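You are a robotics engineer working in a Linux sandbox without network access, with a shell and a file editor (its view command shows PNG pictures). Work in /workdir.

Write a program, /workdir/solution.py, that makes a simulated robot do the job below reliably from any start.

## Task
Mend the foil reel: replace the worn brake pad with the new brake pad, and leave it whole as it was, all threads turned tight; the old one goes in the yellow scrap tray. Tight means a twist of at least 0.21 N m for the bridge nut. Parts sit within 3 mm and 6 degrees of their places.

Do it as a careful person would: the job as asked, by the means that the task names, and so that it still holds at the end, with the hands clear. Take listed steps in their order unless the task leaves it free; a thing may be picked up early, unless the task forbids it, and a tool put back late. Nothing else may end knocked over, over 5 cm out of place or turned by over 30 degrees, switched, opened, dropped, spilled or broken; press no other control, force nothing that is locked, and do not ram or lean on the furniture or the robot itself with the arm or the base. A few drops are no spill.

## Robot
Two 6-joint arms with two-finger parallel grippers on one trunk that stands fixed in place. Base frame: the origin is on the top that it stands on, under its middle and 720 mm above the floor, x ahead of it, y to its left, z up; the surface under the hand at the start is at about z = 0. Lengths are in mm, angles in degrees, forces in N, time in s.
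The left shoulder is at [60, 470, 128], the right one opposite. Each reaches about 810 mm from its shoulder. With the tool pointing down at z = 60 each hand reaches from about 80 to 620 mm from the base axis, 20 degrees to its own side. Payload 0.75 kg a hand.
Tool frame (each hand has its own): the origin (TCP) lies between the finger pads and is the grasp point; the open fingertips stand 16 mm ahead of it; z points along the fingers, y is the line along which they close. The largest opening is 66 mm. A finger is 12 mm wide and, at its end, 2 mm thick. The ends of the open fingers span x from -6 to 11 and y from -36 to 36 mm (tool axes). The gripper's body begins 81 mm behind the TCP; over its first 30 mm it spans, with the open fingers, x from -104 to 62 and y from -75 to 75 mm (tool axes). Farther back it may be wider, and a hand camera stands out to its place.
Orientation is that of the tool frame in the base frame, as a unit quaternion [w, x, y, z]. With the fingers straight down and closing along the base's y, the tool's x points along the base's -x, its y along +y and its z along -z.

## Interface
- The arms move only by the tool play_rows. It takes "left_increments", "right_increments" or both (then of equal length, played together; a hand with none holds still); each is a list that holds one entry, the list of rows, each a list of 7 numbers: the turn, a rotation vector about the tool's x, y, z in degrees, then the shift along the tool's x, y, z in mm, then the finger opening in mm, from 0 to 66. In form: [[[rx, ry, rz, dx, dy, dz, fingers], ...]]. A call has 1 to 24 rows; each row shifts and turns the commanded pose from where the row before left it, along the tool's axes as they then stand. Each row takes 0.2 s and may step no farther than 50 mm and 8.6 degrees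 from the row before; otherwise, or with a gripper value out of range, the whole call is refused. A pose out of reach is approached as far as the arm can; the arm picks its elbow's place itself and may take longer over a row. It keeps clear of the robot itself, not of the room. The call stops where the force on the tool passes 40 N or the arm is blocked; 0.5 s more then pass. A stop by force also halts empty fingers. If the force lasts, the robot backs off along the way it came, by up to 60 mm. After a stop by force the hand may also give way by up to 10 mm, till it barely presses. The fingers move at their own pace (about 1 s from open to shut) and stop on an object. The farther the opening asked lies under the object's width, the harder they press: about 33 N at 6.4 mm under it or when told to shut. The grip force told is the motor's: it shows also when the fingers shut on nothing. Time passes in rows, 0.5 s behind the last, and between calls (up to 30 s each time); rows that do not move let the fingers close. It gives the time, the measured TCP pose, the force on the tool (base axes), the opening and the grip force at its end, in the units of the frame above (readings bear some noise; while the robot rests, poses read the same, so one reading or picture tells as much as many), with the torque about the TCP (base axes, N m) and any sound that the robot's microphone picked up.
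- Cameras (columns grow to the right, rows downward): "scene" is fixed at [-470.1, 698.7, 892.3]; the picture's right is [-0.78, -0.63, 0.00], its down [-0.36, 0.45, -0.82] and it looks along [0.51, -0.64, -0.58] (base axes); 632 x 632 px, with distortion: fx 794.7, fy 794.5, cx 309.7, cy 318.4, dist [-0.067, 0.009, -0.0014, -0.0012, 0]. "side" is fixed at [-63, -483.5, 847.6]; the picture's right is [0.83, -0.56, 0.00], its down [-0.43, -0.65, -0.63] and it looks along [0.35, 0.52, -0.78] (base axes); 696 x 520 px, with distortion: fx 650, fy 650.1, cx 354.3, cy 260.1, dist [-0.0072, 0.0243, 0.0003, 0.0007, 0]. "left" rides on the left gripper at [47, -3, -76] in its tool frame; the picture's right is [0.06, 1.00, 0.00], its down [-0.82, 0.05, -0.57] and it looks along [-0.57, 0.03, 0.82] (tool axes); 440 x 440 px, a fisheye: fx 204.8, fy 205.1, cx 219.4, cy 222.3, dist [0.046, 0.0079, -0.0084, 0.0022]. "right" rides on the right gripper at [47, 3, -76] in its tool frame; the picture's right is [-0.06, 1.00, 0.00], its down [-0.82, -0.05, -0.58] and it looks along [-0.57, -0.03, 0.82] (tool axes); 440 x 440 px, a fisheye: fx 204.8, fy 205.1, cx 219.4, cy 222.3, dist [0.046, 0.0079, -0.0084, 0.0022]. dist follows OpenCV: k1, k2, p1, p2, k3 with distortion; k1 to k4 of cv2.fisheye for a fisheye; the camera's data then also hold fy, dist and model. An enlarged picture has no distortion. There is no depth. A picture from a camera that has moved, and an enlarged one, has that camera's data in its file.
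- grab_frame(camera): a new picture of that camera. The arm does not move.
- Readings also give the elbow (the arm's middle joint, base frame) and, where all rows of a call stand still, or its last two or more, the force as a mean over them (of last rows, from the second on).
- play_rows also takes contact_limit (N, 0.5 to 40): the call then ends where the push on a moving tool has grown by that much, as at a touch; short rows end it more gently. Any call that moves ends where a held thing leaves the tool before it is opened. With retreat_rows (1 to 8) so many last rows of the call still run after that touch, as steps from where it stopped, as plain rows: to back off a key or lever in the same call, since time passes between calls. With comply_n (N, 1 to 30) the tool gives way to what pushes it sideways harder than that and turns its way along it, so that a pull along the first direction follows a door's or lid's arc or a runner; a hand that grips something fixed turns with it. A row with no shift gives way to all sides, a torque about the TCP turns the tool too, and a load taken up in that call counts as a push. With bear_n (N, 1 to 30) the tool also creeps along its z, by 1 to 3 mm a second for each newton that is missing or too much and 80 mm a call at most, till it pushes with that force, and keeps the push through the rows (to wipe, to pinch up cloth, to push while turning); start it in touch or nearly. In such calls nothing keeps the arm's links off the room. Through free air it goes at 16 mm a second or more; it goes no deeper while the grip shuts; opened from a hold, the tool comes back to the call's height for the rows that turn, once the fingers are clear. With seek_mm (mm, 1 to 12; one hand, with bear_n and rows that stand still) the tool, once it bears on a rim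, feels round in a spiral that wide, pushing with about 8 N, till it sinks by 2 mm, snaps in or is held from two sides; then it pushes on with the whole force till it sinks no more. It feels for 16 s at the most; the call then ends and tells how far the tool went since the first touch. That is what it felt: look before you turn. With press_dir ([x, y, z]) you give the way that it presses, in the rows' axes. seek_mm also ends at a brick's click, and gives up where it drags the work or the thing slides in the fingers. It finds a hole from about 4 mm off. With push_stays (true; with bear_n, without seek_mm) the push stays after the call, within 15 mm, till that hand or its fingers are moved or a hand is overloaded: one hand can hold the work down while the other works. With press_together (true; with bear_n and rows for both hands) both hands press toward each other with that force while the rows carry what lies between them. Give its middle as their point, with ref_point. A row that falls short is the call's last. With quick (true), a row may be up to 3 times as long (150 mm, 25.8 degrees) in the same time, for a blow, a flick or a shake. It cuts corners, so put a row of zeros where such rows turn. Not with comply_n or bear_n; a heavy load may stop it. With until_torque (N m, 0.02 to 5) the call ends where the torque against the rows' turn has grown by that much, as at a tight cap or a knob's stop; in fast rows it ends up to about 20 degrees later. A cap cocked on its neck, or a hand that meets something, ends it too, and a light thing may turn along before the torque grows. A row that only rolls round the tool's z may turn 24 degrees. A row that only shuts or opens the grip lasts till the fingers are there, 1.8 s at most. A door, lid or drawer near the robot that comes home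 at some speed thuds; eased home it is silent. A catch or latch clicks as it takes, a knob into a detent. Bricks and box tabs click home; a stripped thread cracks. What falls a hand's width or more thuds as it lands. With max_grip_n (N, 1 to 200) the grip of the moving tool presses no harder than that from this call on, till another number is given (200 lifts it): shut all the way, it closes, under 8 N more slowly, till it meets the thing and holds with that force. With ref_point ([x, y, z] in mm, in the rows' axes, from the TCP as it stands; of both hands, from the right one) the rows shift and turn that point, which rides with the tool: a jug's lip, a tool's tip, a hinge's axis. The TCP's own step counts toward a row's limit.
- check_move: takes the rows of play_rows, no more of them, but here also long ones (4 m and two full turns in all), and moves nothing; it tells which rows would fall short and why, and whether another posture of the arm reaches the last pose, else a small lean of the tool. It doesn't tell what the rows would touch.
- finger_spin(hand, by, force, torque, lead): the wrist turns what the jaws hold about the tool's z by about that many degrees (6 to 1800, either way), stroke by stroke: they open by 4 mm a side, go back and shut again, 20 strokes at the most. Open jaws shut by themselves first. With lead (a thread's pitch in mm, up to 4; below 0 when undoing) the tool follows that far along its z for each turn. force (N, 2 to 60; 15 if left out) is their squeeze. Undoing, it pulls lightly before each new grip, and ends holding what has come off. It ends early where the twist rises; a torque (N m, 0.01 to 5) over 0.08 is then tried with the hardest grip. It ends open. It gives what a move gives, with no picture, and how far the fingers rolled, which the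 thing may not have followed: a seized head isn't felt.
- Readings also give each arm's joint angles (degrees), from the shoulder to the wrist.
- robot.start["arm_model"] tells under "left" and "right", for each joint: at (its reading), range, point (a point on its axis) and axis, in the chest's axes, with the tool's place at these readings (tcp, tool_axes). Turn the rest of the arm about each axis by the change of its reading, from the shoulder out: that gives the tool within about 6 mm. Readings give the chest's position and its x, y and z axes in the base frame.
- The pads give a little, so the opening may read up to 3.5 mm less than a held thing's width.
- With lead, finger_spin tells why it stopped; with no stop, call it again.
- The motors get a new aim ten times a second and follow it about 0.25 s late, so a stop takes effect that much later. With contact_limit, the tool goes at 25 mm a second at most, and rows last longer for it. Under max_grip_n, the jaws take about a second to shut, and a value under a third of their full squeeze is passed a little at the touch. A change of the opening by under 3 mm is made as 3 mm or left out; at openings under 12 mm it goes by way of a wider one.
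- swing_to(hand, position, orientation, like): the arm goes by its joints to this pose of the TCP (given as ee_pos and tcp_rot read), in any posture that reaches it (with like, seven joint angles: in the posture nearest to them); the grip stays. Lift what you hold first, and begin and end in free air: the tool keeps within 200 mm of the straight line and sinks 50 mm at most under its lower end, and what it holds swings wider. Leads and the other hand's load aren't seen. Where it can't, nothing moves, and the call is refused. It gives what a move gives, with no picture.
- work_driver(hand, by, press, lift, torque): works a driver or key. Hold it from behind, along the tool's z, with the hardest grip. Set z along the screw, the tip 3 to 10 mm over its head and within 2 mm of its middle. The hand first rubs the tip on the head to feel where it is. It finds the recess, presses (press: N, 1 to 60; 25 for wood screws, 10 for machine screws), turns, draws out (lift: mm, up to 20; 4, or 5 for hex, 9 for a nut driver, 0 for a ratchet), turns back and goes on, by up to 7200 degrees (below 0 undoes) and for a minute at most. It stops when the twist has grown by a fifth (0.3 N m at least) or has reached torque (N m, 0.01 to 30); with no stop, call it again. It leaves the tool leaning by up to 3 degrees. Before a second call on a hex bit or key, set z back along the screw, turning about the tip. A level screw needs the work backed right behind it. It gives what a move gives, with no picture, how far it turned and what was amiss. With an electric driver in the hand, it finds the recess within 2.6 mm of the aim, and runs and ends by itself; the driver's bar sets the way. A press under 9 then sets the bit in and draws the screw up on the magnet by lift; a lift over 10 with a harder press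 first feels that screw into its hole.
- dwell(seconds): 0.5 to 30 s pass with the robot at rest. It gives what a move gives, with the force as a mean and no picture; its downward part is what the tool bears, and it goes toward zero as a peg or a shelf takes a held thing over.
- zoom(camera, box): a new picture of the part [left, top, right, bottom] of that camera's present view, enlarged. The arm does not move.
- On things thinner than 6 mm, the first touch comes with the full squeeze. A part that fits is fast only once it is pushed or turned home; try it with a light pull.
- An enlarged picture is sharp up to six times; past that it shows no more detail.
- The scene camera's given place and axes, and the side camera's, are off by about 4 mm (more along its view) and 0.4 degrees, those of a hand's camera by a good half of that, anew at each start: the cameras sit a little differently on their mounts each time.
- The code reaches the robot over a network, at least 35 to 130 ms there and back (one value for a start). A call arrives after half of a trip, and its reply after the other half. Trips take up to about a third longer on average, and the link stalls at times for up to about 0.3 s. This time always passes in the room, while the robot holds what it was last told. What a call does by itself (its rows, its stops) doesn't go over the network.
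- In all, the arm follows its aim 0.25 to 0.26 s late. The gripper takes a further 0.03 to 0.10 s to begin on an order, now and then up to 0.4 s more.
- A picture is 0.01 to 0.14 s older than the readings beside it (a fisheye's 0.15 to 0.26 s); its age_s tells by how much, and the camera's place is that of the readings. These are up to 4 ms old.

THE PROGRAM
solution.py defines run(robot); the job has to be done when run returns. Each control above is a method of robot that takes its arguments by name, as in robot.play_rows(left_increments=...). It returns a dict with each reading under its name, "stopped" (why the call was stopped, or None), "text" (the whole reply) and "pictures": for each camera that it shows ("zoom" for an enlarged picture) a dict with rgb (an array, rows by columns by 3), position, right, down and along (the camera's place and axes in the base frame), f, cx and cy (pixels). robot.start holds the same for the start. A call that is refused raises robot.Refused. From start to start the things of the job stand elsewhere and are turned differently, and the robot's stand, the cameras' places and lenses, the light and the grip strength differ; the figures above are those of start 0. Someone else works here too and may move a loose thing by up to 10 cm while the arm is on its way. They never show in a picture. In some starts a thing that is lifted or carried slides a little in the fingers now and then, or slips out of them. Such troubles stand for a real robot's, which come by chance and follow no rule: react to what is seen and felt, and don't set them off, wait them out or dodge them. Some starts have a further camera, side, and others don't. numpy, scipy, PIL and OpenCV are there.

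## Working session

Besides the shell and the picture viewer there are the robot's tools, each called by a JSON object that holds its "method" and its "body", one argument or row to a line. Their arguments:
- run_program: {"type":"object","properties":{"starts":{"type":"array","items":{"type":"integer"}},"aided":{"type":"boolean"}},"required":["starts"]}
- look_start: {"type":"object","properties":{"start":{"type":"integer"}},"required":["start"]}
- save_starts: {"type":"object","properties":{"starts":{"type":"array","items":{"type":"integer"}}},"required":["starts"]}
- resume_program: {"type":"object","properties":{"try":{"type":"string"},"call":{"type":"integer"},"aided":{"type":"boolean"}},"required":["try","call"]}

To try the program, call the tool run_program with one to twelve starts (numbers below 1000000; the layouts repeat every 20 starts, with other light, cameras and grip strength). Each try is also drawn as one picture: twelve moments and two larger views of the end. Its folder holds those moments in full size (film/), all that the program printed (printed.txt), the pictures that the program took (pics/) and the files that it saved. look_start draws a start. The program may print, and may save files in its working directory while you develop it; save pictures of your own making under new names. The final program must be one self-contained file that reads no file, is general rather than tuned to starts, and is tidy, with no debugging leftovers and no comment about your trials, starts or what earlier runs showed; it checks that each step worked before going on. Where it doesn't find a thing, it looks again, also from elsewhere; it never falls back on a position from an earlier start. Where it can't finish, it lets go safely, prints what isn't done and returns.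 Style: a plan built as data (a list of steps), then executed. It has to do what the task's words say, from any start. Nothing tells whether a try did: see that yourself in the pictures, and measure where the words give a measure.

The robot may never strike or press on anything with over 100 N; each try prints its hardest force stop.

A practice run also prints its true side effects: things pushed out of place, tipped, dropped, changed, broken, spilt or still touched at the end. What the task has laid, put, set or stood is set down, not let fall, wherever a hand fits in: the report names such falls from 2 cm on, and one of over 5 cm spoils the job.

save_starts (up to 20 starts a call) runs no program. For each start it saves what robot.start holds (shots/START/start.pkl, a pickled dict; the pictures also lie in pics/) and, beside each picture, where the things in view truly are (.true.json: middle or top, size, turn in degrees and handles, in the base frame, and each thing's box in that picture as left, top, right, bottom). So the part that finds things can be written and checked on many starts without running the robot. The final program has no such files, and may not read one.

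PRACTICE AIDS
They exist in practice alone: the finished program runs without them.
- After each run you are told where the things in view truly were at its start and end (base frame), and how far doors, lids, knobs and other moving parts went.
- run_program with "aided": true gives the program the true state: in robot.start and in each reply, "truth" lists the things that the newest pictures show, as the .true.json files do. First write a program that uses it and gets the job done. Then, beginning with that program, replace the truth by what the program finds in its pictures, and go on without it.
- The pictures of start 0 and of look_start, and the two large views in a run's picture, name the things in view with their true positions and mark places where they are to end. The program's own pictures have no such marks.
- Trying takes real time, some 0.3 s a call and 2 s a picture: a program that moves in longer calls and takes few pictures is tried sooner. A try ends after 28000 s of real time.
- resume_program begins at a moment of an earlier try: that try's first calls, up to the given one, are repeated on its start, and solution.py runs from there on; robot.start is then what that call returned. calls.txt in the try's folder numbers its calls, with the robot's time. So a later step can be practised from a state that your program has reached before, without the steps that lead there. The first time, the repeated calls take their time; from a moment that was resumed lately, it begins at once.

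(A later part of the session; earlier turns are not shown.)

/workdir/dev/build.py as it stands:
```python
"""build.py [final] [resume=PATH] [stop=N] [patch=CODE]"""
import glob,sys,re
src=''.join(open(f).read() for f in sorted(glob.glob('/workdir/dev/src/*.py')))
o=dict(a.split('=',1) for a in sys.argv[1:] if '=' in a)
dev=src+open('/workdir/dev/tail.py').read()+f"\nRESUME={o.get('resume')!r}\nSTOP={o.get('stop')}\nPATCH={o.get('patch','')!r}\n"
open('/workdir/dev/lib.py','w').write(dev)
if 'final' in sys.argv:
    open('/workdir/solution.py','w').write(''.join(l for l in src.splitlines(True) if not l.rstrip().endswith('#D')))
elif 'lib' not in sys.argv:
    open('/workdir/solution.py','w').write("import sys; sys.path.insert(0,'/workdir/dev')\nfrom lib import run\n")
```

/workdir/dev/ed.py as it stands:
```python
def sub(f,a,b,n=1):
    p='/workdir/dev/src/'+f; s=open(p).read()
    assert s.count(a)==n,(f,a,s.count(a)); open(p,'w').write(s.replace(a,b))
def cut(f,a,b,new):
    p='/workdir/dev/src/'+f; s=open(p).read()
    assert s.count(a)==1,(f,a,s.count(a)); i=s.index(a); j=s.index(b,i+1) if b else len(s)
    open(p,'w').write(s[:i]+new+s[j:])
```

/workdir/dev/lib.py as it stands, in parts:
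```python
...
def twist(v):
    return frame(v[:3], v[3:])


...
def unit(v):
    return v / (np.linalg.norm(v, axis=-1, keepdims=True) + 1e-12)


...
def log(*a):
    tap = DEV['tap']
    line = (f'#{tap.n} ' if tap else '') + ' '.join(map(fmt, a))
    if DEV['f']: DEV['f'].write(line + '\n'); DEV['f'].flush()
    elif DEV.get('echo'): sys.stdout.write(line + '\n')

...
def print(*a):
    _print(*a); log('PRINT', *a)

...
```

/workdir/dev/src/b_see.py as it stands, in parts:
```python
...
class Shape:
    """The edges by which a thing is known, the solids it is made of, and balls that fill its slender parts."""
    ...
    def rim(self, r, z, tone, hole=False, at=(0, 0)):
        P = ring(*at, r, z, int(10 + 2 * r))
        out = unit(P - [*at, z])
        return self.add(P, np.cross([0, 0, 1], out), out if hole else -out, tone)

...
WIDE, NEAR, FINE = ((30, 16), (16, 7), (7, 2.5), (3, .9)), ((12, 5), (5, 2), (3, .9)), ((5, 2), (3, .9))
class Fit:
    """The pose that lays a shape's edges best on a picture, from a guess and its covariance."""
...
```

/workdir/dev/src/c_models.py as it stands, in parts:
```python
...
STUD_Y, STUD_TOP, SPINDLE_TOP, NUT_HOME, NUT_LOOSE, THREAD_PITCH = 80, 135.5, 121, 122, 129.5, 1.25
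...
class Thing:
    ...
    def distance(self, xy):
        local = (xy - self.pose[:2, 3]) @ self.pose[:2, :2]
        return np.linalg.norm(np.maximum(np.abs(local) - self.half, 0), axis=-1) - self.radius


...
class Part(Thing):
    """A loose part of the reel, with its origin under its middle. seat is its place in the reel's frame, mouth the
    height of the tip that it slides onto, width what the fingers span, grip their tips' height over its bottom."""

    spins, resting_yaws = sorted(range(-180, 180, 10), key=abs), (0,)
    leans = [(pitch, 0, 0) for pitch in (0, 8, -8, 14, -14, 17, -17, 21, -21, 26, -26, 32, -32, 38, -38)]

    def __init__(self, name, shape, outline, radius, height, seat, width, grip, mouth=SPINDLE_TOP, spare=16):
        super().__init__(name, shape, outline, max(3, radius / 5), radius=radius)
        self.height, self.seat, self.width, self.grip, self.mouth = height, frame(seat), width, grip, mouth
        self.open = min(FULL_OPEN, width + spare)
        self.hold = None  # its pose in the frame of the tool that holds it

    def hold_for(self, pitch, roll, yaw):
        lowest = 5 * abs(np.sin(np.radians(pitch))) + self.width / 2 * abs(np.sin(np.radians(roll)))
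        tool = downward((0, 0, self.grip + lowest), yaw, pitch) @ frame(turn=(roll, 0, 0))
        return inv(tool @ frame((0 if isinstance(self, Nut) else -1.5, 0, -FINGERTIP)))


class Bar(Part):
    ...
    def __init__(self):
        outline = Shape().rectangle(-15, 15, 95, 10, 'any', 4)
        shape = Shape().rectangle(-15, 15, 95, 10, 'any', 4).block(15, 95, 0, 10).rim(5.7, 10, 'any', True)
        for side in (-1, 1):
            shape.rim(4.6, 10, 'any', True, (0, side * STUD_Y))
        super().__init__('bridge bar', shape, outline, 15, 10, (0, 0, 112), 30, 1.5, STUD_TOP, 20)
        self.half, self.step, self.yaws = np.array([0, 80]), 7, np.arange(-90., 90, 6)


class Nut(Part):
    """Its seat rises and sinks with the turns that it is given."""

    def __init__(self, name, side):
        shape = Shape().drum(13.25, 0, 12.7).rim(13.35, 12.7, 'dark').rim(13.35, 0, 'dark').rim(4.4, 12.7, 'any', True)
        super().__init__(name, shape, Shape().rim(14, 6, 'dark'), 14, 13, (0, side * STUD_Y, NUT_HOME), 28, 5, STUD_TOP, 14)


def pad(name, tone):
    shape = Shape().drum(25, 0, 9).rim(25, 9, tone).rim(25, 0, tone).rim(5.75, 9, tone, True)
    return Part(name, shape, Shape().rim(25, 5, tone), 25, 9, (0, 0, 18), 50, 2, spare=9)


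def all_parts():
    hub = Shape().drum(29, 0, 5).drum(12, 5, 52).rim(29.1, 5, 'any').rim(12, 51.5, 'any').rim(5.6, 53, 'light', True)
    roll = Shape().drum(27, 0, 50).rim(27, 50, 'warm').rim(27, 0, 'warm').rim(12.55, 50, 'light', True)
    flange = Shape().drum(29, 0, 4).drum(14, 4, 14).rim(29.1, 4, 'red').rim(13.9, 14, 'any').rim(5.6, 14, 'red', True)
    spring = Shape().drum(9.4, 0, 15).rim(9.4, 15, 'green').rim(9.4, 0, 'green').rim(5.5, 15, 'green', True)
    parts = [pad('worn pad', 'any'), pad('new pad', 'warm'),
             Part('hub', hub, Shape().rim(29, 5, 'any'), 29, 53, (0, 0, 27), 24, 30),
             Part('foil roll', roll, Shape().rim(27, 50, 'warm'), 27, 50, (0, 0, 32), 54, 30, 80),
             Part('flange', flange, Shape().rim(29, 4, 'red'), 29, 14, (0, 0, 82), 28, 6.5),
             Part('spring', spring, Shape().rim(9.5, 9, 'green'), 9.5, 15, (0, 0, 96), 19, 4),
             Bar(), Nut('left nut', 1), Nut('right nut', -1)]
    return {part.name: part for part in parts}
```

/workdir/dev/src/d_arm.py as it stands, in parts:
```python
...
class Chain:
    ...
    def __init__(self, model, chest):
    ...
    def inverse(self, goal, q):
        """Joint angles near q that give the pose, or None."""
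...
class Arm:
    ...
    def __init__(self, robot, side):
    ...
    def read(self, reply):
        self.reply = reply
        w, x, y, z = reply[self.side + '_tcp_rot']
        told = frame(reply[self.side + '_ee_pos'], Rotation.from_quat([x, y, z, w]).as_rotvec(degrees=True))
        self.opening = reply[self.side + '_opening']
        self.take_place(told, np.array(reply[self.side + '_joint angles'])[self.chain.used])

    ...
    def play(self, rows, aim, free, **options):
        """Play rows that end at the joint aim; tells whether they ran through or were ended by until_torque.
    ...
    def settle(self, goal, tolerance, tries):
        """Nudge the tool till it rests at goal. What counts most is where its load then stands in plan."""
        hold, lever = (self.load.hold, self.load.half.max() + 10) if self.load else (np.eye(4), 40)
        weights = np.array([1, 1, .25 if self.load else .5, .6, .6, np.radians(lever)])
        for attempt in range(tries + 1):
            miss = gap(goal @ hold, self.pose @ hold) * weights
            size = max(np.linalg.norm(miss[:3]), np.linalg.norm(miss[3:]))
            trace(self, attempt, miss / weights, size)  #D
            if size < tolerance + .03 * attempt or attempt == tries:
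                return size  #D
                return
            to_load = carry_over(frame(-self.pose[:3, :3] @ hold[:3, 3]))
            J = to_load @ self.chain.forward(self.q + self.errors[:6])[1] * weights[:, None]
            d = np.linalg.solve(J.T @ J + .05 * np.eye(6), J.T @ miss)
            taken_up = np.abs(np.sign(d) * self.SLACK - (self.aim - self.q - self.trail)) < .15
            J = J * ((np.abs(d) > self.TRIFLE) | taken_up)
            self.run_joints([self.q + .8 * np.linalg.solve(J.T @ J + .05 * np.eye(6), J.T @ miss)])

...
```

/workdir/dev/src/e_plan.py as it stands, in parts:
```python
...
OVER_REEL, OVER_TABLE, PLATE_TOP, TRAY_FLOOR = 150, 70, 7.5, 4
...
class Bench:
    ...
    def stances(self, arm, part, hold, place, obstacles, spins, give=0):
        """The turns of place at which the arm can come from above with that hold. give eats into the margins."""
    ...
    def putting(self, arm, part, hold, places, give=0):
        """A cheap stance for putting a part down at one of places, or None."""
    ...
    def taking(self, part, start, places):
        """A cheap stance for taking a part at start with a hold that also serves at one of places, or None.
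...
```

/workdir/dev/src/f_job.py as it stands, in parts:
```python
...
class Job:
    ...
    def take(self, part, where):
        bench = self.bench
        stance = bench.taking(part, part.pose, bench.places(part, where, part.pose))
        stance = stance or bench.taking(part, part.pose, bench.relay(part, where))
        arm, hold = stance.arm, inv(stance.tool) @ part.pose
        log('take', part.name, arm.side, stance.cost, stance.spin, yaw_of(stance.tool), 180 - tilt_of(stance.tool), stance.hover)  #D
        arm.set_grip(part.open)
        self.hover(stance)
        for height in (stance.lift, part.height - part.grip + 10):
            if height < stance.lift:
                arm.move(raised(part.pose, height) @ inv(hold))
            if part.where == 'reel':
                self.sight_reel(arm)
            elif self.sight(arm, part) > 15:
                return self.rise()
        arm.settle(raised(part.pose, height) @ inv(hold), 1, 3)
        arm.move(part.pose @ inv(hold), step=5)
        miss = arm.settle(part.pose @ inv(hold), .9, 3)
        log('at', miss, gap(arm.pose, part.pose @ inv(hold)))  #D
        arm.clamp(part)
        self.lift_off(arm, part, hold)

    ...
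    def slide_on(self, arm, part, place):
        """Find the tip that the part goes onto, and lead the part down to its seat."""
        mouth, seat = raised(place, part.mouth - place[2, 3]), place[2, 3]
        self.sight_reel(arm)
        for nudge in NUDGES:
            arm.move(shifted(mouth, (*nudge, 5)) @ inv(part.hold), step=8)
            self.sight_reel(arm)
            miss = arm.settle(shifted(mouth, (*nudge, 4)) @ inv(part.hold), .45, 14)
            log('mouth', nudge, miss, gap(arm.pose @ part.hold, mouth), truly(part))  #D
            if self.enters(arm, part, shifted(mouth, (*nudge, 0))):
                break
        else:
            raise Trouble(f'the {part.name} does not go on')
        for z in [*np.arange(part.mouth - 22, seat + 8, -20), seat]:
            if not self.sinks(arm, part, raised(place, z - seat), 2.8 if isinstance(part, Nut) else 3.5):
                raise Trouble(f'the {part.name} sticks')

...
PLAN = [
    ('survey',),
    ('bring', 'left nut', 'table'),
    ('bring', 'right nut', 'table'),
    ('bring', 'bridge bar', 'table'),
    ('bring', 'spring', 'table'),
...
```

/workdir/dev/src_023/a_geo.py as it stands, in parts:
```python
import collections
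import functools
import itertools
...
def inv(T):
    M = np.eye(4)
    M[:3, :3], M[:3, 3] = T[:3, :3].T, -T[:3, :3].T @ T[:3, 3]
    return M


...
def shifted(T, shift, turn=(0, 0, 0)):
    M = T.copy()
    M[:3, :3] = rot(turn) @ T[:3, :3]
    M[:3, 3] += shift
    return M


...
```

```bash
cd /workdir; python - <<'E'
import sys; sys.path.insert(0,'/workdir/dev')
from ed import *
sub('c_models.py',"    leans = [(pitch, 0, 0) for pitch in (0, 8, -8, 14, -14, 17, -17, 21, -21, 26, -26, 32, -32, 38, -38)]\n",
"    leans = [(0, 0, 0)] + [(way * pitch, 0, 0) for pitch in (8, 14, 17, 21, 26, 32, 38, 45, 52) for way in (1, -1)]\n")
sub('c_models.py','''that it is given."""

''','''that it is given."""

    leans = [lean for lean in Part.leans if abs(lean[0]) < 40]

''')
E
python dev/build.py lib; timeout 300 python dev/tq.py 15; grep -h "take new pad\|new pad is not" runs/023_start115/log.txt; sed -n 1,30p runs/023_start115/log.txt | cut -c1-200
```

```text
15 new pad [ 39. 197.] -> [  7. 112.] space 32: there is no way to bring the new pad to the reel 1s
15 bad 1 of 24
#420 take new pad left 18.90 170 170.06 32.00 [72.8 0.4 124.1 27.8 75.0 -130.3]
#0 ===== 0 ('survey',) t 0.00 0.00 cpu 0.09
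#2 mount left 0.86 [1.4 0.8 1.3 -0.1 0.1 0.1]
#4 mount right 0.86 [1.0 1.1 2.7 -0.2 0.1 0.1]
#6 search reel 2 0.75 [133.3 58.1 0.0 0.0 0.0 0.0] T[([130.0, 50.0, 117.0], -90.0, 0)]
#8 learn left [4.8 -0.5 -4.6 1.4 -1.1 -0.0] sup 0.73 n 597
#10 learn left [0.2 0.2 0.6 0.1 -0.1 -0.2] sup 0.73 n 410
#12 learn left [-0.1 -0.4 0.3 0.0 0.1 0.0] sup 0.73 n 528
#15 learn right [-23.2 -11.2 1.9 0.4 2.4 3.2] sup 0.74 n 597
#17 learn right [-1.1 0.1 0.8 0.1 0.2 0.0] sup 0.76 n 314
#19 learn right [0.3 0.2 -0.1 0.1 -0.1 0.0] sup 0.74 n 465
#22 search leaflet 8 0.79 [365.2 41.1 0.0 0.0 0.0 13.1] T[([361.0, 33.0, 133.0], -77.0, 0)]
#22 search scrap tray 8 0.86 [60.5 -137.5 0.0 0.0 0.0 -25.3] T[(None, -115.0, None), ([58.0, -145.0, 14.0], -115.0, 0)]
#24 search scrap tray 1 0.86 [58.9 -137.2 0.0 0.0 0.0 -25.4] T[(None, -115.0, None), ([58.0, -145.0, 14.0], -115.0, 0)]
#24 search new pad 8 0.76 [41.8 205.2 0.0 0.0 0.0 0.0] T[([39.0, 197.0, 5.0], -27.0, 0)]
#27 search new pad 1 0.74 [42.0 205.7 0.0 0.0 0.0 0.1] T[([39.0, 197.0, 5.0], -27.0, 0)]
#27 ===== 1 ('bring', 'left nut', 'table') t 64.10 61.90 cpu 25.81
#27 sweep left nut left 130 14.00 [74.9 8.0 92.1 4.3 93.7 24.6] [74.7 -9.5 112.8 5.2 65.2 152.5]
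#30 learn left [-0.2 0.5 1.1 0.1 0.0 -0.3] sup 0.74 n 210
#30 sight left nut [-0.4 -0.1 1.6 0.0 -0.1 0.0] [132.8 138.0 123.6 0.0 -0.1 0.0] T[([130.0, 130.0, 129.0], -90.0, 0), ([130.0, -30.0, 129.0], -90.0, 0)] sup 0.72 n 36
#36 clamp left nut 26.40 33.10
#37 turn 130 True 129.88 124.03 [-0.1 -0.1 0.9 -0.2 0.0 -0.0] 26.20 -0.09 [2.6, -8.5, -0.7] T[([130.0, 130.0, 129.0], 38.0, 0), ([130.0, -30.0, 129.0], -90.0, 0)]
#41 clamp left nut 27.00 32.30
#42 turn 130 True 129.55 124.48 [0.2 1.0 0.6 0.3 -0.1 0.0] 27.00 -0.12 [3.6, -3.8, -0.8] T[([130.0, 130.0, 129.0], 167.0, 0), ([130.0, -30.0, 129.0], -90.0, 0)]
#45 clamp left nut 26.80 32.60
#46 turn 130 True 129.80 124.93 [-0.3 -0.7 0.7 -0.1 -0.3 -0.0] 26.60 -0.12 [3.9, -10.3, -1.5] T[([130.0, 130.0, 130.0], -63.0, 0), ([130.0, -30.0, 129.0], -90.0, 0)]
#50 clamp left nut 26.20 32.50
#51 turn 130 True 130.06 125.38 [-0.0 0.1 0.3 0.1 -0.1 0.0] 26.20 -0.13 [4.4, -7.7, -1.4] T[([130.0, 130.0, 130.0], 66.0, 0), ([130.0, -30.0, 129.0], -90.0, 0)]
#54 clamp left nut 26.80 32.70
#55 turn 130 True 129.80 125.83 [0.1 -0.2 1.3 0.2 -0.2 0.0] 26.80 -0.11 [2.6, -6.6, 0.6] T[([130.0, 130.0, 131.0], -165.0, 0), ([130.0, -30.0, 129.0], -90.0, 0)]
#59 clamp left nut 27.00 26.80
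```

```bash
cd /workdir; python - <<'E'
import sys; sys.path.insert(0,'/workdir/dev')
from ed import *
sub('a_geo.py',"import collections\n",'''"""Mend the foil reel: take it apart, change the brake pad, put it together and tighten the bridge nuts.

Things are found by fitting their edges to the pictures. The arms' readings are some millimetres and degrees
off, so each arm learns its errors from how the reel's fixed stand looks to its hand camera. Grips, resting
places and ways are planned from what has been seen. The steps are listed in PLAN, at the end of the file.
"""
import collections
''')
sub('d_arm.py',"                return size  #D\n","")
sub('f_job.py',"""        miss = arm.settle(part.pose @ inv(hold), .9, 3)
        log('at', miss, gap""","""        arm.settle(part.pose @ inv(hold), .9, 3)
        log('at', gap""")
sub('f_job.py',"miss = arm.settle(shifted(mouth","arm.settle(shifted(mouth")
sub('f_job.py',"log('mouth', nudge, miss, gap","log('mouth', nudge, gap")
E
python dev/build.py final; awk 'length>120{print FILENAME": "FNR": "length": "$0}' solution.py; python -m pyflakes solution.py; wc -l solution.py
```

```text
solution.py: 252: 123:             rays = 500 * unit(np.stack(np.meshgrid(*[np.tan(np.linspace(-1.25, 1.25, 140))] * 2, [1.]), -1).reshape(-1, 3))
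solution.py: 592: 124:         super().__init__(name, shape, Shape().rim(14, 6, 'dark'), 14, 13, (0, side * STUD_Y, NUT_HOME), 28, 5, STUD_TOP, 14)
solution.py: 723: 123:         q = self.chain.inverse(inv(twist(self.errors[6:12])) @ goal @ inv(twist(self.errors[12:])), seed + self.errors[:6])
solution.py: 796: 125:         fit, slid = [Fit(view, part.shape, self.pose @ part.hold, k * doubt, passes) for k, passes in ((1, NEAR), (9, WIDE))]
solution.py: 903: 122:         return self.play([[0, 0, float(-angle / n), 0, 0, float(-rise / n), float(self.grip)]] * n, aim, False, **options)
solution.py: 1021: 129:         levels = [z * (thing.distance(xy) <= 0) for thing, z in ((self.reel, PLATE_TOP), (self.tray, TRAY_FLOOR)) if thing.where]
solution.py: 1080: 121:             put = any(self.stances(arm, part, hold, start, around, part.spins)) and self.putting(arm, part, hold, places)
solution.py: 1093: 135:                 first_leg = self.putting(holder, part, part.hold, [(0, spot)]) if holder else self.taking(part, part.pose, [(0, spot)])
1606 solution.py
python3.13: No module named pyflakes
```

```bash
cd /workdir; python - <<'E'
import sys; sys.path.insert(0,'/workdir/dev')
from ed import *
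sub('b_see.py',"""            rays = 500 * unit(np.stack(np.meshgrid(*[np.tan(np.linspace(-1.25, 1.25, 140))] * 2, [1.]), -1).reshape(-1, 3))
""","""            slopes = np.tan(np.linspace(-1.25, 1.25, 140))
            rays = 500 * unit(np.stack(np.meshgrid(slopes, slopes, [1.]), -1).reshape(-1, 3))
""")
sub('c_models.py',"""        super().__init__(name, shape, Shape().rim(14, 6, 'dark'), 14, 13, (0, side * STUD_Y, NUT_HOME), 28, 5, STUD_TOP, 14)
""","""        super().__init__(name, shape, Shape().rim(14, 6, 'dark'), radius=14, height=13,
                         seat=(0, side * STUD_Y, NUT_HOME), width=28, grip=5, mouth=STUD_TOP, spare=14)
""")
sub('c_models.py',"""        super().__init__('bridge bar', shape, outline, 15, 10, (0, 0, 112), 30, 1.5, STUD_TOP, 20)
""","""        super().__init__('bridge bar', shape, outline, radius=15, height=10,
                         seat=(0, 0, 112), width=30, grip=1.5, mouth=STUD_TOP, spare=20)
""")
sub('c_models.py',"""    return Part(name, shape, Shape().rim(25, 5, tone), 25, 9, (0, 0, 18), 50, 2, spare=9)
""","""    return Part(name, shape, Shape().rim(25, 5, tone), radius=25, height=9, seat=(0, 0, 18), width=50, grip=2, spare=9)
""")
cut('c_models.py',"    parts = [pad('worn pad'","    return {part.name","""    parts = [
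        pad('worn pad', 'any'), pad('new pad', 'warm'), Bar(), Nut('left nut', 1), Nut('right nut', -1),
        Part('hub', hub, Shape().rim(29, 5, 'any'), radius=29, height=53, seat=(0, 0, 27), width=24, grip=30),
        Part('foil roll', roll, Shape().rim(27, 50, 'warm'), radius=27, height=50, seat=(0, 0, 32), width=54, grip=30,
             mouth=80),
        Part('flange', flange, Shape().rim(29, 4, 'red'), radius=29, height=14, seat=(0, 0, 82), width=28, grip=6.5),
        Part('spring', spring, Shape().rim(9.5, 9, 'green'), radius=9.5, height=15, seat=(0, 0, 96), width=19, grip=4),
    ]
""")
sub('d_arm.py',"""        q = self.chain.inverse(inv(twist(self.errors[6:12])) @ goal @ inv(twist(self.errors[12:])), seed + self.errors[:6])
""","""        on_chain = inv(twist(self.errors[6:12])) @ goal @ inv(twist(self.errors[12:]))
        q = self.chain.inverse(on_chain, seed + self.errors[:6])
""")
sub('d_arm.py',"""        fit, slid = [Fit(view, part.shape, self.pose @ part.hold, k * doubt, passes) for k, passes in ((1, NEAR), (9, WIDE))]
""","""        fit = Fit(view, part.shape, self.pose @ part.hold, doubt, NEAR)
        slid = Fit(view, part.shape, self.pose @ part.hold, 9 * doubt, WIDE)
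""")
sub('d_arm.py',"""        return self.play([[0, 0, float(-angle / n), 0, 0, float(-rise / n), float(self.grip)]] * n, aim, False, **options)
""","""        row = [0, 0, float(-angle / n), 0, 0, float(-rise / n), float(self.grip)]
        return self.play([row] * n, aim, False, **options)
""")
sub('e_plan.py',"""        levels = [z * (thing.distance(xy) <= 0) for thing, z in ((self.reel, PLATE_TOP), (self.tray, TRAY_FLOOR)) if thing.where]
""","""        levels = [z * (thing.distance(xy) <= 0)
                  for thing, z in ((self.reel, PLATE_TOP), (self.tray, TRAY_FLOOR)) if thing.where]
""")
sub('e_plan.py',"""            put = any(self.stances(arm, part, hold, start, around, part.spins)) and self.putting(arm, part, hold, places)
""","""            can_take = any(self.stances(arm, part, hold, start, around, part.spins))
            put = can_take and self.putting(arm, part, hold, places)
""")
sub('e_plan.py',"""                first_leg = self.putting(holder, part, part.hold, [(0, spot)]) if holder else self.taking(part, part.pose, [(0, spot)])
                if first_leg and self.taking(part, spot, goals):
                    return [(0, spot)]
""","""                stop = [(0, spot)]
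                first_leg = self.putting(holder, part, part.hold, stop) if holder else self.taking(part, part.pose, stop)
                if first_leg and self.taking(part, spot, goals):
                    return stop
""")
E
python dev/build.py final; awk 'length>120{print FILENAME": "FNR": "length": "$0}' solution.py; python -c "
import ast;ast.parse(open('solution.py').read())"; grep -n "log(\|note(\|trace(\|keep(\|truly" solution.py; python - <<'E'
import importlib.util
s=importlib.util.spec_from_file_location('s','/workdir/solution.py'); m=importlib.util.module_from_spec(s); s.loader.exec_module(m); print(m.PLAN[:2])
E
```

```text
solution.py: 1104: 121:                 first_leg = self.putting(holder, part, part.hold, stop) if holder else self.taking(part, part.pose, stop)
725:        """The readings at which the tool truly stands at goal, or None if it can't."""
772:        """How a thing that truly stands at place seems to move, in its own axes, with each error."""
[('survey',), ('bring', 'left nut', 'table')]
```

```bash
cd /workdir; python - <<'E'
import sys; sys.path.insert(0,'/workdir/dev')
from ed import *
sub('e_plan.py',"""                stop = [(0, spot)]
                first_leg = self.putting(holder, part, part.hold, stop) if holder else self.taking(part, part.pose, stop)
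                if first_leg and self.taking(part, spot, goals):
                    return stop
""","""                via = [(0, spot)]
                first_leg = self.putting(holder, part, part.hold, via) if holder else self.taking(part, part.pose, via)
                if first_leg and self.taking(part, spot, goals):
                    return via
""")
E
python dev/build.py; timeout 100 python dev/tp.py 3 | tail -3
```

```text
 3 bring right nut reel       take r c 0.0 yaw   -0 pitch   0 roll  0 at(200,-140,-0) r33 | put r c 0.0 yaw   -0 pitch   0 roll  0 at(280,-30,-0) r10 0.2s
 3 tighten right nut          sweep 330 r c 6.3 yaw -130 pitch   0 roll  0 at(280,-30,-130) r34 0.5s
3 total 14s
```

{"method": "run_program", "body": {
  "starts": [121,123,124,125,127,129],
  "aided": true
}}

```text
start 121: the program ran to its end; ended at 1358 s after 747 calls; force stops 0; side effects: none; picture: runs/024_start121/film.png
truly, at the start (base frame, mm): new brake pad middle [183.0, 218.0, 5.0], turned -61.0 degrees; reel hub middle [180.0, 50.0, 54.0], turned -90.0 degrees; narrow foil roll middle [180.0, 50.0, 57.0], turned -90.0 degrees; reel flange middle [180.0, 50.0, 89.0], turned -90.0 degrees; brake spring middle [180.0, 50.0, 104.0], turned -90.0 degrees; bridge bar middle [180.0, 50.0, 117.0], turned -90.0 degrees; bridge nut middle [180.0, 130.0, 129.0], turned -90.0 degrees; bridge nut middle [180.0, -30.0, 129.0], turned -90.0 degrees; worn brake pad middle [180.0, 50.0, 23.0], turned -90.0 degrees; yellow scrap tray top [148.0, -190.0, 4.0], turned -98.0 degrees; leaflet middle [367.0, 10.0, 133.0], turned -96.0 degrees; yellow scrap tray middle [148.0, -190.0, 14.0], turned -98.0 degrees
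truly, at the end (base frame, mm): new brake pad middle [180.0, 50.0, 23.0], turned -60.0 degrees; reel hub middle [180.0, 50.0, 54.0], turned -84.0 degrees; narrow foil roll middle [180.0, 49.0, 57.0], turned -89.0 degrees; reel flange middle [180.0, 50.0, 89.0], turned -86.0 degrees; brake spring middle [180.0, 51.0, 104.0], turned -88.0 degrees; bridge bar middle [180.0, 51.0, 117.0], turned -90.0 degrees; bridge nut middle [180.0, 130.0, 128.0], turned -119.0 degrees; bridge nut middle [180.0, -30.0, 128.0], turned -88.0 degrees; worn brake pad middle [147.0, -196.0, 9.0], turned -96.0 degrees; yellow scrap tray top [147.0, -194.0, 4.0], turned -98.0 degrees; yellow scrap tray middle [147.0, -194.0, 14.0], turned -98.0 degrees; leaflet middle [367.0, 10.0, 133.0], turned -96.0 degrees
the left nut is tight at 0.35 N m
the right nut is tight at 0.32 N m
The reel is mended. cpu 67

start 123: the program ran to its end; ended at 1060 s after 678 calls; force stops 0; side effects: none; picture: runs/024_start123/film.png
truly, at the start (base frame, mm): new brake pad middle [143.0, 225.0, 5.0], turned 41.0 degrees; reel hub middle [280.0, 50.0, 54.0], turned -90.0 degrees; narrow foil roll middle [280.0, 50.0, 57.0], turned -90.0 degrees; reel flange middle [280.0, 50.0, 89.0], turned -90.0 degrees; bridge bar middle [280.0, 50.0, 117.0], turned -90.0 degrees; bridge nut middle [280.0, 130.0, 129.0], turned -90.0 degrees; bridge nut middle [280.0, -30.0, 129.0], turned -90.0 degrees; worn brake pad middle [280.0, 50.0, 23.0], turned -90.0 degrees; yellow scrap tray top [332.0, -200.0, 4.0], turned -104.0 degrees; leaflet middle [494.0, 121.0, 133.0], turned -101.0 degrees; yellow scrap tray middle [332.0, -200.0, 14.0], turned -104.0 degrees
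truly, at the end (base frame, mm): reel hub middle [280.0, 50.0, 54.0], turned -89.0 degrees; narrow foil roll middle [281.0, 49.0, 57.0], turned -90.0 degrees; reel flange middle [280.0, 50.0, 89.0], turned -90.0 degrees; bridge bar middle [280.0, 50.0, 117.0], turned -90.0 degrees; bridge nut middle [280.0, 130.0, 128.0], turned -69.0 degrees; bridge nut middle [280.0, -30.0, 128.0], turned -73.0 degrees; worn brake pad middle [331.0, -199.0, 9.0], turned -104.0 degrees; yellow scrap tray top [333.0, -200.0, 4.0], turned -104.0 degrees; yellow scrap tray middle [333.0, -200.0, 14.0], turned -104.0 degrees; leaflet middle [494.0, 121.0, 133.0], turned -101.0 degrees
tighten left nut: the left arm was stopped in row 12 (left hand): the held thing left the tool
the left nut is tight at 0.35 N m
bring right nut reel: the right nut is not where it was
the right nut is tight at 0.51 N m
The reel is mended. cpu 66

start 124: the program ran to its end; ended at 1002 s after 656 calls; force stops 0; side effects: none; picture: runs/024_start124/film.png
truly, at the start (base frame, mm): new brake pad middle [164.0, 114.0, 5.0], turned 102.0 degrees; reel hub middle [280.0, 50.0, 54.0], turned -90.0 degrees; narrow foil roll middle [280.0, 50.0, 57.0], turned -90.0 degrees; reel flange middle [280.0, 50.0, 89.0], turned -90.0 degrees; bridge bar middle [280.0, 50.0, 117.0], turned -90.0 degrees; bridge nut middle [280.0, 130.0, 129.0], turned -90.0 degrees; bridge nut middle [280.0, -30.0, 129.0], turned -90.0 degrees; worn brake pad middle [280.0, 50.0, 23.0], turned -90.0 degrees; yellow scrap tray top [323.0, -156.0, 4.0], turned -74.0 degrees; yellow scrap tray middle [323.0, -156.0, 14.0], turned -74.0 degrees; leaflet middle [568.0, -89.0, 133.0], turned -87.0 degrees
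truly, at the end (base frame, mm): new brake pad middle [280.0, 51.0, 23.0], turned 73.0 degrees; reel hub middle [280.0, 50.0, 54.0], turned -92.0 degrees; narrow foil roll middle [281.0, 50.0, 57.0], turned -90.0 degrees; reel flange middle [280.0, 51.0, 89.0], turned -89.0 degrees; bridge bar middle [280.0, 51.0, 117.0], turned -90.0 degrees; bridge nut middle [280.0, 130.0, 128.0], turned -137.0 degrees; bridge nut middle [280.0, -30.0, 128.0], turned 115.0 degrees; worn brake pad middle [323.0, -157.0, 9.0], turned -70.0 degrees; yellow scrap tray top [325.0, -155.0, 4.0], turned -74.0 degrees; yellow scrap tray middle [325.0, -155.0, 14.0], turned -74.0 degrees
the left nut is tight at 0.45 N m
the right nut is tight at 0.31 N m
The reel is mended. cpu 60

start 125: the program ran to its end; ended at 1021 s after 651 calls; force stops 0; side effects: none; picture: runs/024_start125/film.png
truly, at the start (base frame, mm): new brake pad middle [173.0, 129.0, 5.0], turned 156.0 degrees; reel hub middle [280.0, 50.0, 54.0], turned -90.0 degrees; narrow foil roll middle [280.0, 50.0, 57.0], turned -90.0 degrees; reel flange middle [280.0, 50.0, 89.0], turned -90.0 degrees; bridge bar middle [280.0, 50.0, 117.0], turned -90.0 degrees; bridge nut middle [280.0, 130.0, 129.0], turned -90.0 degrees; bridge nut middle [280.0, -30.0, 129.0], turned -90.0 degrees; yellow scrap tray top [147.0, -102.0, 4.0], turned -92.0 degrees; leaflet middle [459.0, 51.0, 133.0], turned -80.0 degrees; yellow scrap tray middle [147.0, -102.0, 14.0], turned -92.0 degrees
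truly, at the end (base frame, mm): new brake pad middle [280.0, 50.0, 23.0], turned -133.0 degrees; reel hub middle [279.0, 50.0, 54.0], turned -94.0 degrees; narrow foil roll middle [279.0, 50.0, 57.0], turned -89.0 degrees; reel flange middle [280.0, 50.0, 89.0], turned -95.0 degrees; bridge bar middle [280.0, 50.0, 117.0], turned -90.0 degrees; bridge nut middle [280.0, 130.0, 128.0], turned -82.0 degrees; bridge nut middle [280.0, -30.0, 128.0], turned 157.0 degrees; worn brake pad middle [146.0, -100.0, 9.0], turned 66.0 degrees; yellow scrap tray top [146.0, -102.0, 4.0], turned -92.0 degrees; yellow scrap tray middle [146.0, -102.0, 14.0], turned -92.0 degrees; leaflet middle [459.0, 51.0, 133.0], turned -80.0 degrees
the left nut is tight at 0.49 N m
the right nut is tight at 0.40 N m
The reel is mended. cpu 63

start 127: the program ran to its end; ended at 994 s after 624 calls; force stops 0; side effects: none; picture: runs/024_start127/film.png
truly, at the start (base frame, mm): new brake pad middle [262.0, 179.0, 5.0], turned -129.0 degrees; reel hub middle [180.0, 50.0, 54.0], turned -90.0 degrees; narrow foil roll middle [180.0, 50.0, 57.0], turned -90.0 degrees; reel flange middle [180.0, 50.0, 89.0], turned -90.0 degrees; brake spring middle [180.0, 50.0, 104.0], turned -90.0 degrees; bridge bar middle [180.0, 50.0, 117.0], turned -90.0 degrees; bridge nut middle [180.0, 130.0, 129.0], turned -90.0 degrees; bridge nut middle [180.0, -30.0, 129.0], turned -90.0 degrees; worn brake pad middle [180.0, 50.0, 23.0], turned -90.0 degrees; yellow scrap tray top [123.0, -201.0, 4.0], turned -68.0 degrees; leaflet middle [438.0, -7.0, 133.0], turned -89.0 degrees; yellow scrap tray middle [123.0, -201.0, 14.0], turned -68.0 degrees
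truly, at the end (base frame, mm): new brake pad middle [180.0, 50.0, 23.0], turned -109.0 degrees; reel hub middle [180.0, 51.0, 54.0], turned -90.0 degrees; narrow foil roll middle [180.0, 51.0, 57.0], turned -89.0 degrees; reel flange middle [180.0, 50.0, 89.0], turned -90.0 degrees; brake spring middle [180.0, 50.0, 104.0], turned -89.0 degrees; bridge bar middle [180.0, 51.0, 117.0], turned -90.0 degrees; bridge nut middle [180.0, 130.0, 128.0], turned -144.0 degrees; bridge nut middle [180.0, -30.0, 128.0], turned -44.0 degrees; worn brake pad middle [122.0, -201.0, 9.0], turned -67.0 degrees; yellow scrap tray top [123.0, -201.0, 4.0], turned -68.0 degrees; yellow scrap tray middle [123.0, -201.0, 14.0], turned -68.0 degrees
the left nut is tight at 0.43 N m
the right nut is tight at 0.32 N m
The reel is mended. cpu 60

start 129: the program ran to its end; ended at 1004 s after 655 calls; force stops 0; side effects: none; picture: runs/024_start129/film.png
truly, at the start (base frame, mm): new brake pad middle [144.0, 216.0, 5.0], turned -30.0 degrees; reel hub middle [230.0, 0.0, 54.0], turned -90.0 degrees; narrow foil roll middle [230.0, 0.0, 57.0], turned -90.0 degrees; reel flange middle [230.0, 0.0, 89.0], turned -90.0 degrees; brake spring middle [230.0, 0.0, 104.0], turned -90.0 degrees; bridge bar middle [230.0, 0.0, 117.0], turned -90.0 degrees; bridge nut middle [230.0, 80.0, 129.0], turned -90.0 degrees; bridge nut middle [230.0, -80.0, 129.0], turned -90.0 degrees; worn brake pad middle [230.0, 0.0, 23.0], turned -90.0 degrees; yellow scrap tray top [96.0, -181.0, 4.0], turned -65.0 degrees; leaflet middle [449.0, 23.0, 133.0], turned -77.0 degrees; yellow scrap tray middle [96.0, -181.0, 14.0], turned -65.0 degrees
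truly, at the end (base frame, mm): new brake pad middle [230.0, 0.0, 23.0], turned -30.0 degrees; reel hub middle [230.0, 1.0, 54.0], turned -94.0 degrees; narrow foil roll middle [230.0, 1.0, 57.0], turned -94.0 degrees; reel flange middle [230.0, 0.0, 89.0], turned -95.0 degrees; brake spring middle [230.0, 0.0, 104.0], turned -81.0 degrees; bridge bar middle [231.0, 1.0, 117.0], turned -90.0 degrees; bridge nut middle [230.0, 80.0, 128.0], turned -61.0 degrees; bridge nut middle [230.0, -80.0, 128.0], turned -176.0 degrees; worn brake pad middle [97.0, -181.0, 9.0], turned -77.0 degrees; yellow scrap tray top [96.0, -182.0, 4.0], turned -65.0 degrees; yellow scrap tray middle [96.0, -182.0, 14.0], turned -65.0 degrees; leaflet middle [449.0, 23.0, 133.0], turned -77.0 degrees
the left nut is tight at 0.38 N m
bring right nut reel: the right arm was stopped in row 5 (right hand): the held thing left the tool
the right nut is tight at 0.32 N m
The reel is mended. cpu 60
```

```bash
cd /workdir; grep -n -B14 -A16 "left the tool" runs/024_start123/log.txt | cut -c1-250; grep -n -B8 -A16 "left the tool" runs/024_start129/log.txt | cut -c1-250
```

```text
283-#514 tip left nut [0.3 -0.8 2.4 1.9 0.5 -0.0] T[([280.0, 130.0, 136.0], -45.0, 0), ([334.0, 339.0, 7.0], -46.0, 0)] sup 0.75 n 71
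284-#520 clamp left nut 26.90 32.50
285-#522 turn -330 True -329.91 128.35 [-0.8 -0.0 -2.6 0.1 -0.5 -0.0] 26.90 0.11 [-0.5, 1.6, 6.1] T[([280.0, 130.0, 135.0], -16.0, 0), ([334.0, 339.0, 7.0], -46.0, 0)]
286-#527 clamp left nut 26.90 27.00
287-#529 turn -330 True -329.22 127.21 [-0.5 -0.0 -0.1 -0.5 -0.1 0.0] 26.90 0.13 [-1.4, -1.1, 5.0] T[([280.0, 130.0, 134.0], 13.0, 0), ([334.0, 339.0, 7.0], -46.0, 0)]
288-#533 clamp left nut 26.90 26.60
289-#535 turn -330 True -328.98 126.07 [-0.5 0.0 -0.5 -0.4 0.3 -0.0] 26.90 0.04 [-1.2, 0.2, 7.2] T[([280.0, 130.0, 133.0], 43.0, 0), ([334.0, 339.0, 7.0], -46.0, 0)]
290-#539 clamp left nut 26.90 26.30
291-#540 turn -330 True -329.39 124.93 [0.1 -0.4 1.7 -0.5 0.0 0.0] 26.70 0.08 [1.4, -2.5, -0.6] T[([280.0, 130.0, 131.0], 73.0, 0), ([334.0, 339.0, 7.0], -46.0, 0)]
292-#544 clamp left nut 26.90 26.90
293-#545 turn -330 True -329.60 123.78 [0.1 -0.4 0.4 0.0 0.2 -0.0] 26.90 0.09 [0.6, 0.0, 4.7] T[([280.0, 130.0, 130.0], 103.0, 0), ([334.0, 339.0, 7.0], -46.0, 0)]
294-#548 clamp left nut 26.90 26.80
295-#549 turn -330 True -328.72 122.64 [-0.4 -0.1 -1.6 0.2 0.2 -0.0] 26.90 0.10 [0.9, -1.9, 3.0] T[([280.0, 130.0, 129.0], 134.0, 0), ([334.0, 339.0, 7.0], -46.0, 0)]
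296-#554 clamp left nut 26.90 26.40
297:#555 PRINT tighten left nut: the left arm was stopped in row 12 (left hand): the held thing left the tool
298-#557 sweep left nut left 310 0.00 [57.2 9.1 89.6 0.4 80.7 -164.5] [57.2 9.1 89.6 0.4 80.7 145.5]
299-#560 learn left [-0.5 -0.4 -0.0 -0.0 0.1 -0.1] sup 0.80 n 245
300-#560 tip left nut [-0.1 -0.7 1.3 2.5 -0.1 0.0] T[([280.0, 130.0, 128.0], -63.0, 0), ([334.0, 339.0, 7.0], -46.0, 0)] sup 0.75 n 71
301-#564 clamp left nut 27.10 26.80
302-#565 turn -310 False -31.60 122.53 [-4.9 -7.7 -1.7 -1.1 0.1 -0.0] 23.50 -0.20 [0.2, -3.8, -4.4] T[([280.0, 130.0, 128.0], -69.0, 0), ([334.0, 339.0, 7.0], -46.0, 0)]
303-#572 clamp left nut 27.10 27.60
304-#573 turn -4 True -3.41 122.52 [-1.0 0.3 -2.6 0.3 0.3 0.0] 27.10 0.33 [-2.7, 1.6, 0.4] T[([280.0, 130.0, 128.0], -69.0, 0), ([334.0, 339.0, 7.0], -46.0, 0)]
305-#574 turn -4 True -4.11 122.50 [-1.4 1.1 -2.5 0.5 0.4 0.0] 26.70 0.20 [-3.0, 3.5, 0.0] T[([280.0, 130.0, 128.0], -69.0, 0), ([334.0, 339.0, 7.0], -46.0, 0)]
306-#575 turn -4 True -3.79 122.49 [-1.3 1.2 -2.6 0.5 0.4 0.0] 26.20 0.13 [-1.4, 2.6, 1.8] T[([280.0, 130.0, 128.0], -69.0, 0), ([334.0, 339.0, 7.0], -46.0, 0)]
307-#576 turn -4 True -3.69 122.48 [-0.7 0.5 -2.3 0.4 0.3 -0.0] 26.20 0.33 [-1.9, 0.9, 0.5] T[([280.0, 130.0, 128.0], -69.0, 0), ([334.0, 339.0, 7.0], -46.0, 0)]
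308-#577 turn -4 True -3.64 122.47 [-1.1 0.8 -2.2 0.5 0.4 -0.0] 26.20 0.46 [-3.0, 4.6, 0.1] T[([280.0, 130.0, 128.0], -69.0, 0), ([334.0, 339.0, 7.0], -46.0, 0)]
309-#577 PRINT the left nut is tight at 0.35 N m
310-#580 learn left [-0.2 -0.6 0.2 -0.1 0.0 -0.0] sup 0.77 n 215
311-#580 tip left nut [-0.3 0.6 0.5 -0.4 -0.6 0.0] T[([280.0, 130.0, 128.0], -69.0, 0), ([334.0, 339.0, 7.0], -46.0, 0)] sup 0.76 n 40
312-#580 ===== 17 ('bring', 'right nut', 'reel') t 899.20 757.10 cpu 60.29
313-#580 take right nut left 3.86 0 -0.00 0.44 [25.8 -4.7 122.9 0.5 60.6 24.0]
302-#548 learn left [-0.3 -1.0 0.7 -0.2 0.1 -0.0] sup 0.73 n 223
303-#548 tip left nut [-0.1 0.4 0.0 -0.2 -0.0 0.0] T[([230.0, 80.0, 128.0], -61.0, 0), ([256.0, -202.0, 7.0], -168.0, 0)] sup 0.72 n 36
304-#548 ===== 17 ('bring', 'right nut', 'reel') t 849.20 721.40 cpu 54.95
305-#548 take right nut right 0.00 0 0.00 0.26 [55.1 1.5 115.9 -3.0 62.4 53.1]
306-#552 sight right nut [-0.7 0.5 -0.1 0.3 -0.2 0.0] [259.0 -198.8 1.7 0.1 -0.1 0.0] T[([230.0, 80.0, 128.0], -61.0, 0), ([256.0, -202.0, 7.0], -168.0, 0)] sup 0.66 n 72
307-#554 sight right nut [-0.2 -0.1 -1.1 -0.0 0.2 0.0] [258.8 -198.9 0.5 0.1 0.1 0.0] T[([230.0, 80.0, 128.0], -61.0, 0), ([256.0, -202.0, 7.0], -168.0, 0)] sup 0.62 n 72
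308-#561 at [1.3 -0.6 0.7 0.2 -0.4 -0.0]
309-#562 clamp right nut 26.20 32.50
310:#563 PRINT bring right nut reel: the right arm was stopped in row 5 (right hand): the held thing left the tool
311-#570 search right nut 4 0.69 [257.5 -199.9 0.0 0.0 0.0 -0.0] T[([230.0, 80.0, 128.0], -61.0, 0), ([254.0, -203.0, 7.0], -157.0, 0)]
312-#572 search right nut 1 0.71 [257.4 -200.3 0.0 0.0 0.0 -0.0] T[([230.0, 80.0, 128.0], -61.0, 0), ([254.0, -203.0, 7.0], -157.0, 0)]
313-#572 take right nut right 0.00 0 -0.02 0.00 [55.3 1.0 116.6 -2.9 62.1 53.2]
314-#574 sight right nut [-1.0 0.2 2.8 0.0 -0.1 -0.0] [256.4 -200.1 2.8 0.0 -0.1 -0.0] T[([230.0, 80.0, 128.0], -61.0, 0), ([254.0, -203.0, 7.0], -157.0, 0)] sup 0.68 n 72
315-#576 sight right nut [0.6 0.1 -1.4 0.3 0.0 0.0] [257.0 -200.0 1.4 0.3 -0.1 -0.0] T[([230.0, 80.0, 128.0], -61.0, 0), ([254.0, -203.0, 7.0], -157.0, 0)] sup 0.61 n 72
316-#580 at [-0.3 -0.3 0.1 -0.0 0.3 -0.1]
317-#581 clamp right nut 26.60 32.50
318-#583 load right nut [0.0 -0.2 -1.1 0.0 0.9 0.0] [257.8 -200.9 69.8 -0.2 1.0 0.4] T[([230.0, 80.0, 128.0], -61.0, 0), ([254.0, -204.0, 76.0], -156.0, 0)] sup 0.68 n 66
319-#583 put right nut reel right 0 0 [234.1 -77.4 129.5 0.0 0.0 -0.1] -0.15 [68.1 13.5 82.7 -3.8 83.2 66.1]
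320-#583 way 1 1 [2, 1] [40.3, 15.5]
321-#585 learn right [0.1 0.8 0.2 0.1 -0.1 0.1] sup 0.76 n 254
322-#585 load right nut [0.2 -0.0 -0.2 -0.0 -1.1 0.0] [235.8 -78.5 151.0 -0.9 -1.0 -0.3] T[([230.0, 80.0, 128.0], -61.0, 0), ([231.0, -81.0, 158.0], -157.0, 1)] sup 0.71 n 65
323-#587 learn right [0.1 0.1 0.2 -0.0 -0.1 0.0] sup 0.76 n 254
324-#587 load right nut [-0.1 0.0 0.2 -0.1 0.3 0.0] [235.8 -74.5 144.6 0.4 -0.3 0.2] T[([230.0, 80.0, 128.0], -61.0, 0), ([231.0, -77.0, 152.0], -157.0, 1)] sup 0.65 n 66
325-#593 mouth (0, 0) [0.6 -0.2 3.9 0.1 0.0 0.5] T[([230.0, 80.0, 128.0], -61.0, 0), ([231.0, -79.0, 146.0], -156.0, 0)]
326-#594 enter 6.50 0 [-0.5 -1.0 -6.5 0.1 -0.0 0.1] [1.5, -0.1, 5.1] T[([230.0, 80.0, 128.0], -61.0, 0), ([230.0, -80.0, 136.0], -157.0, 0)]
```

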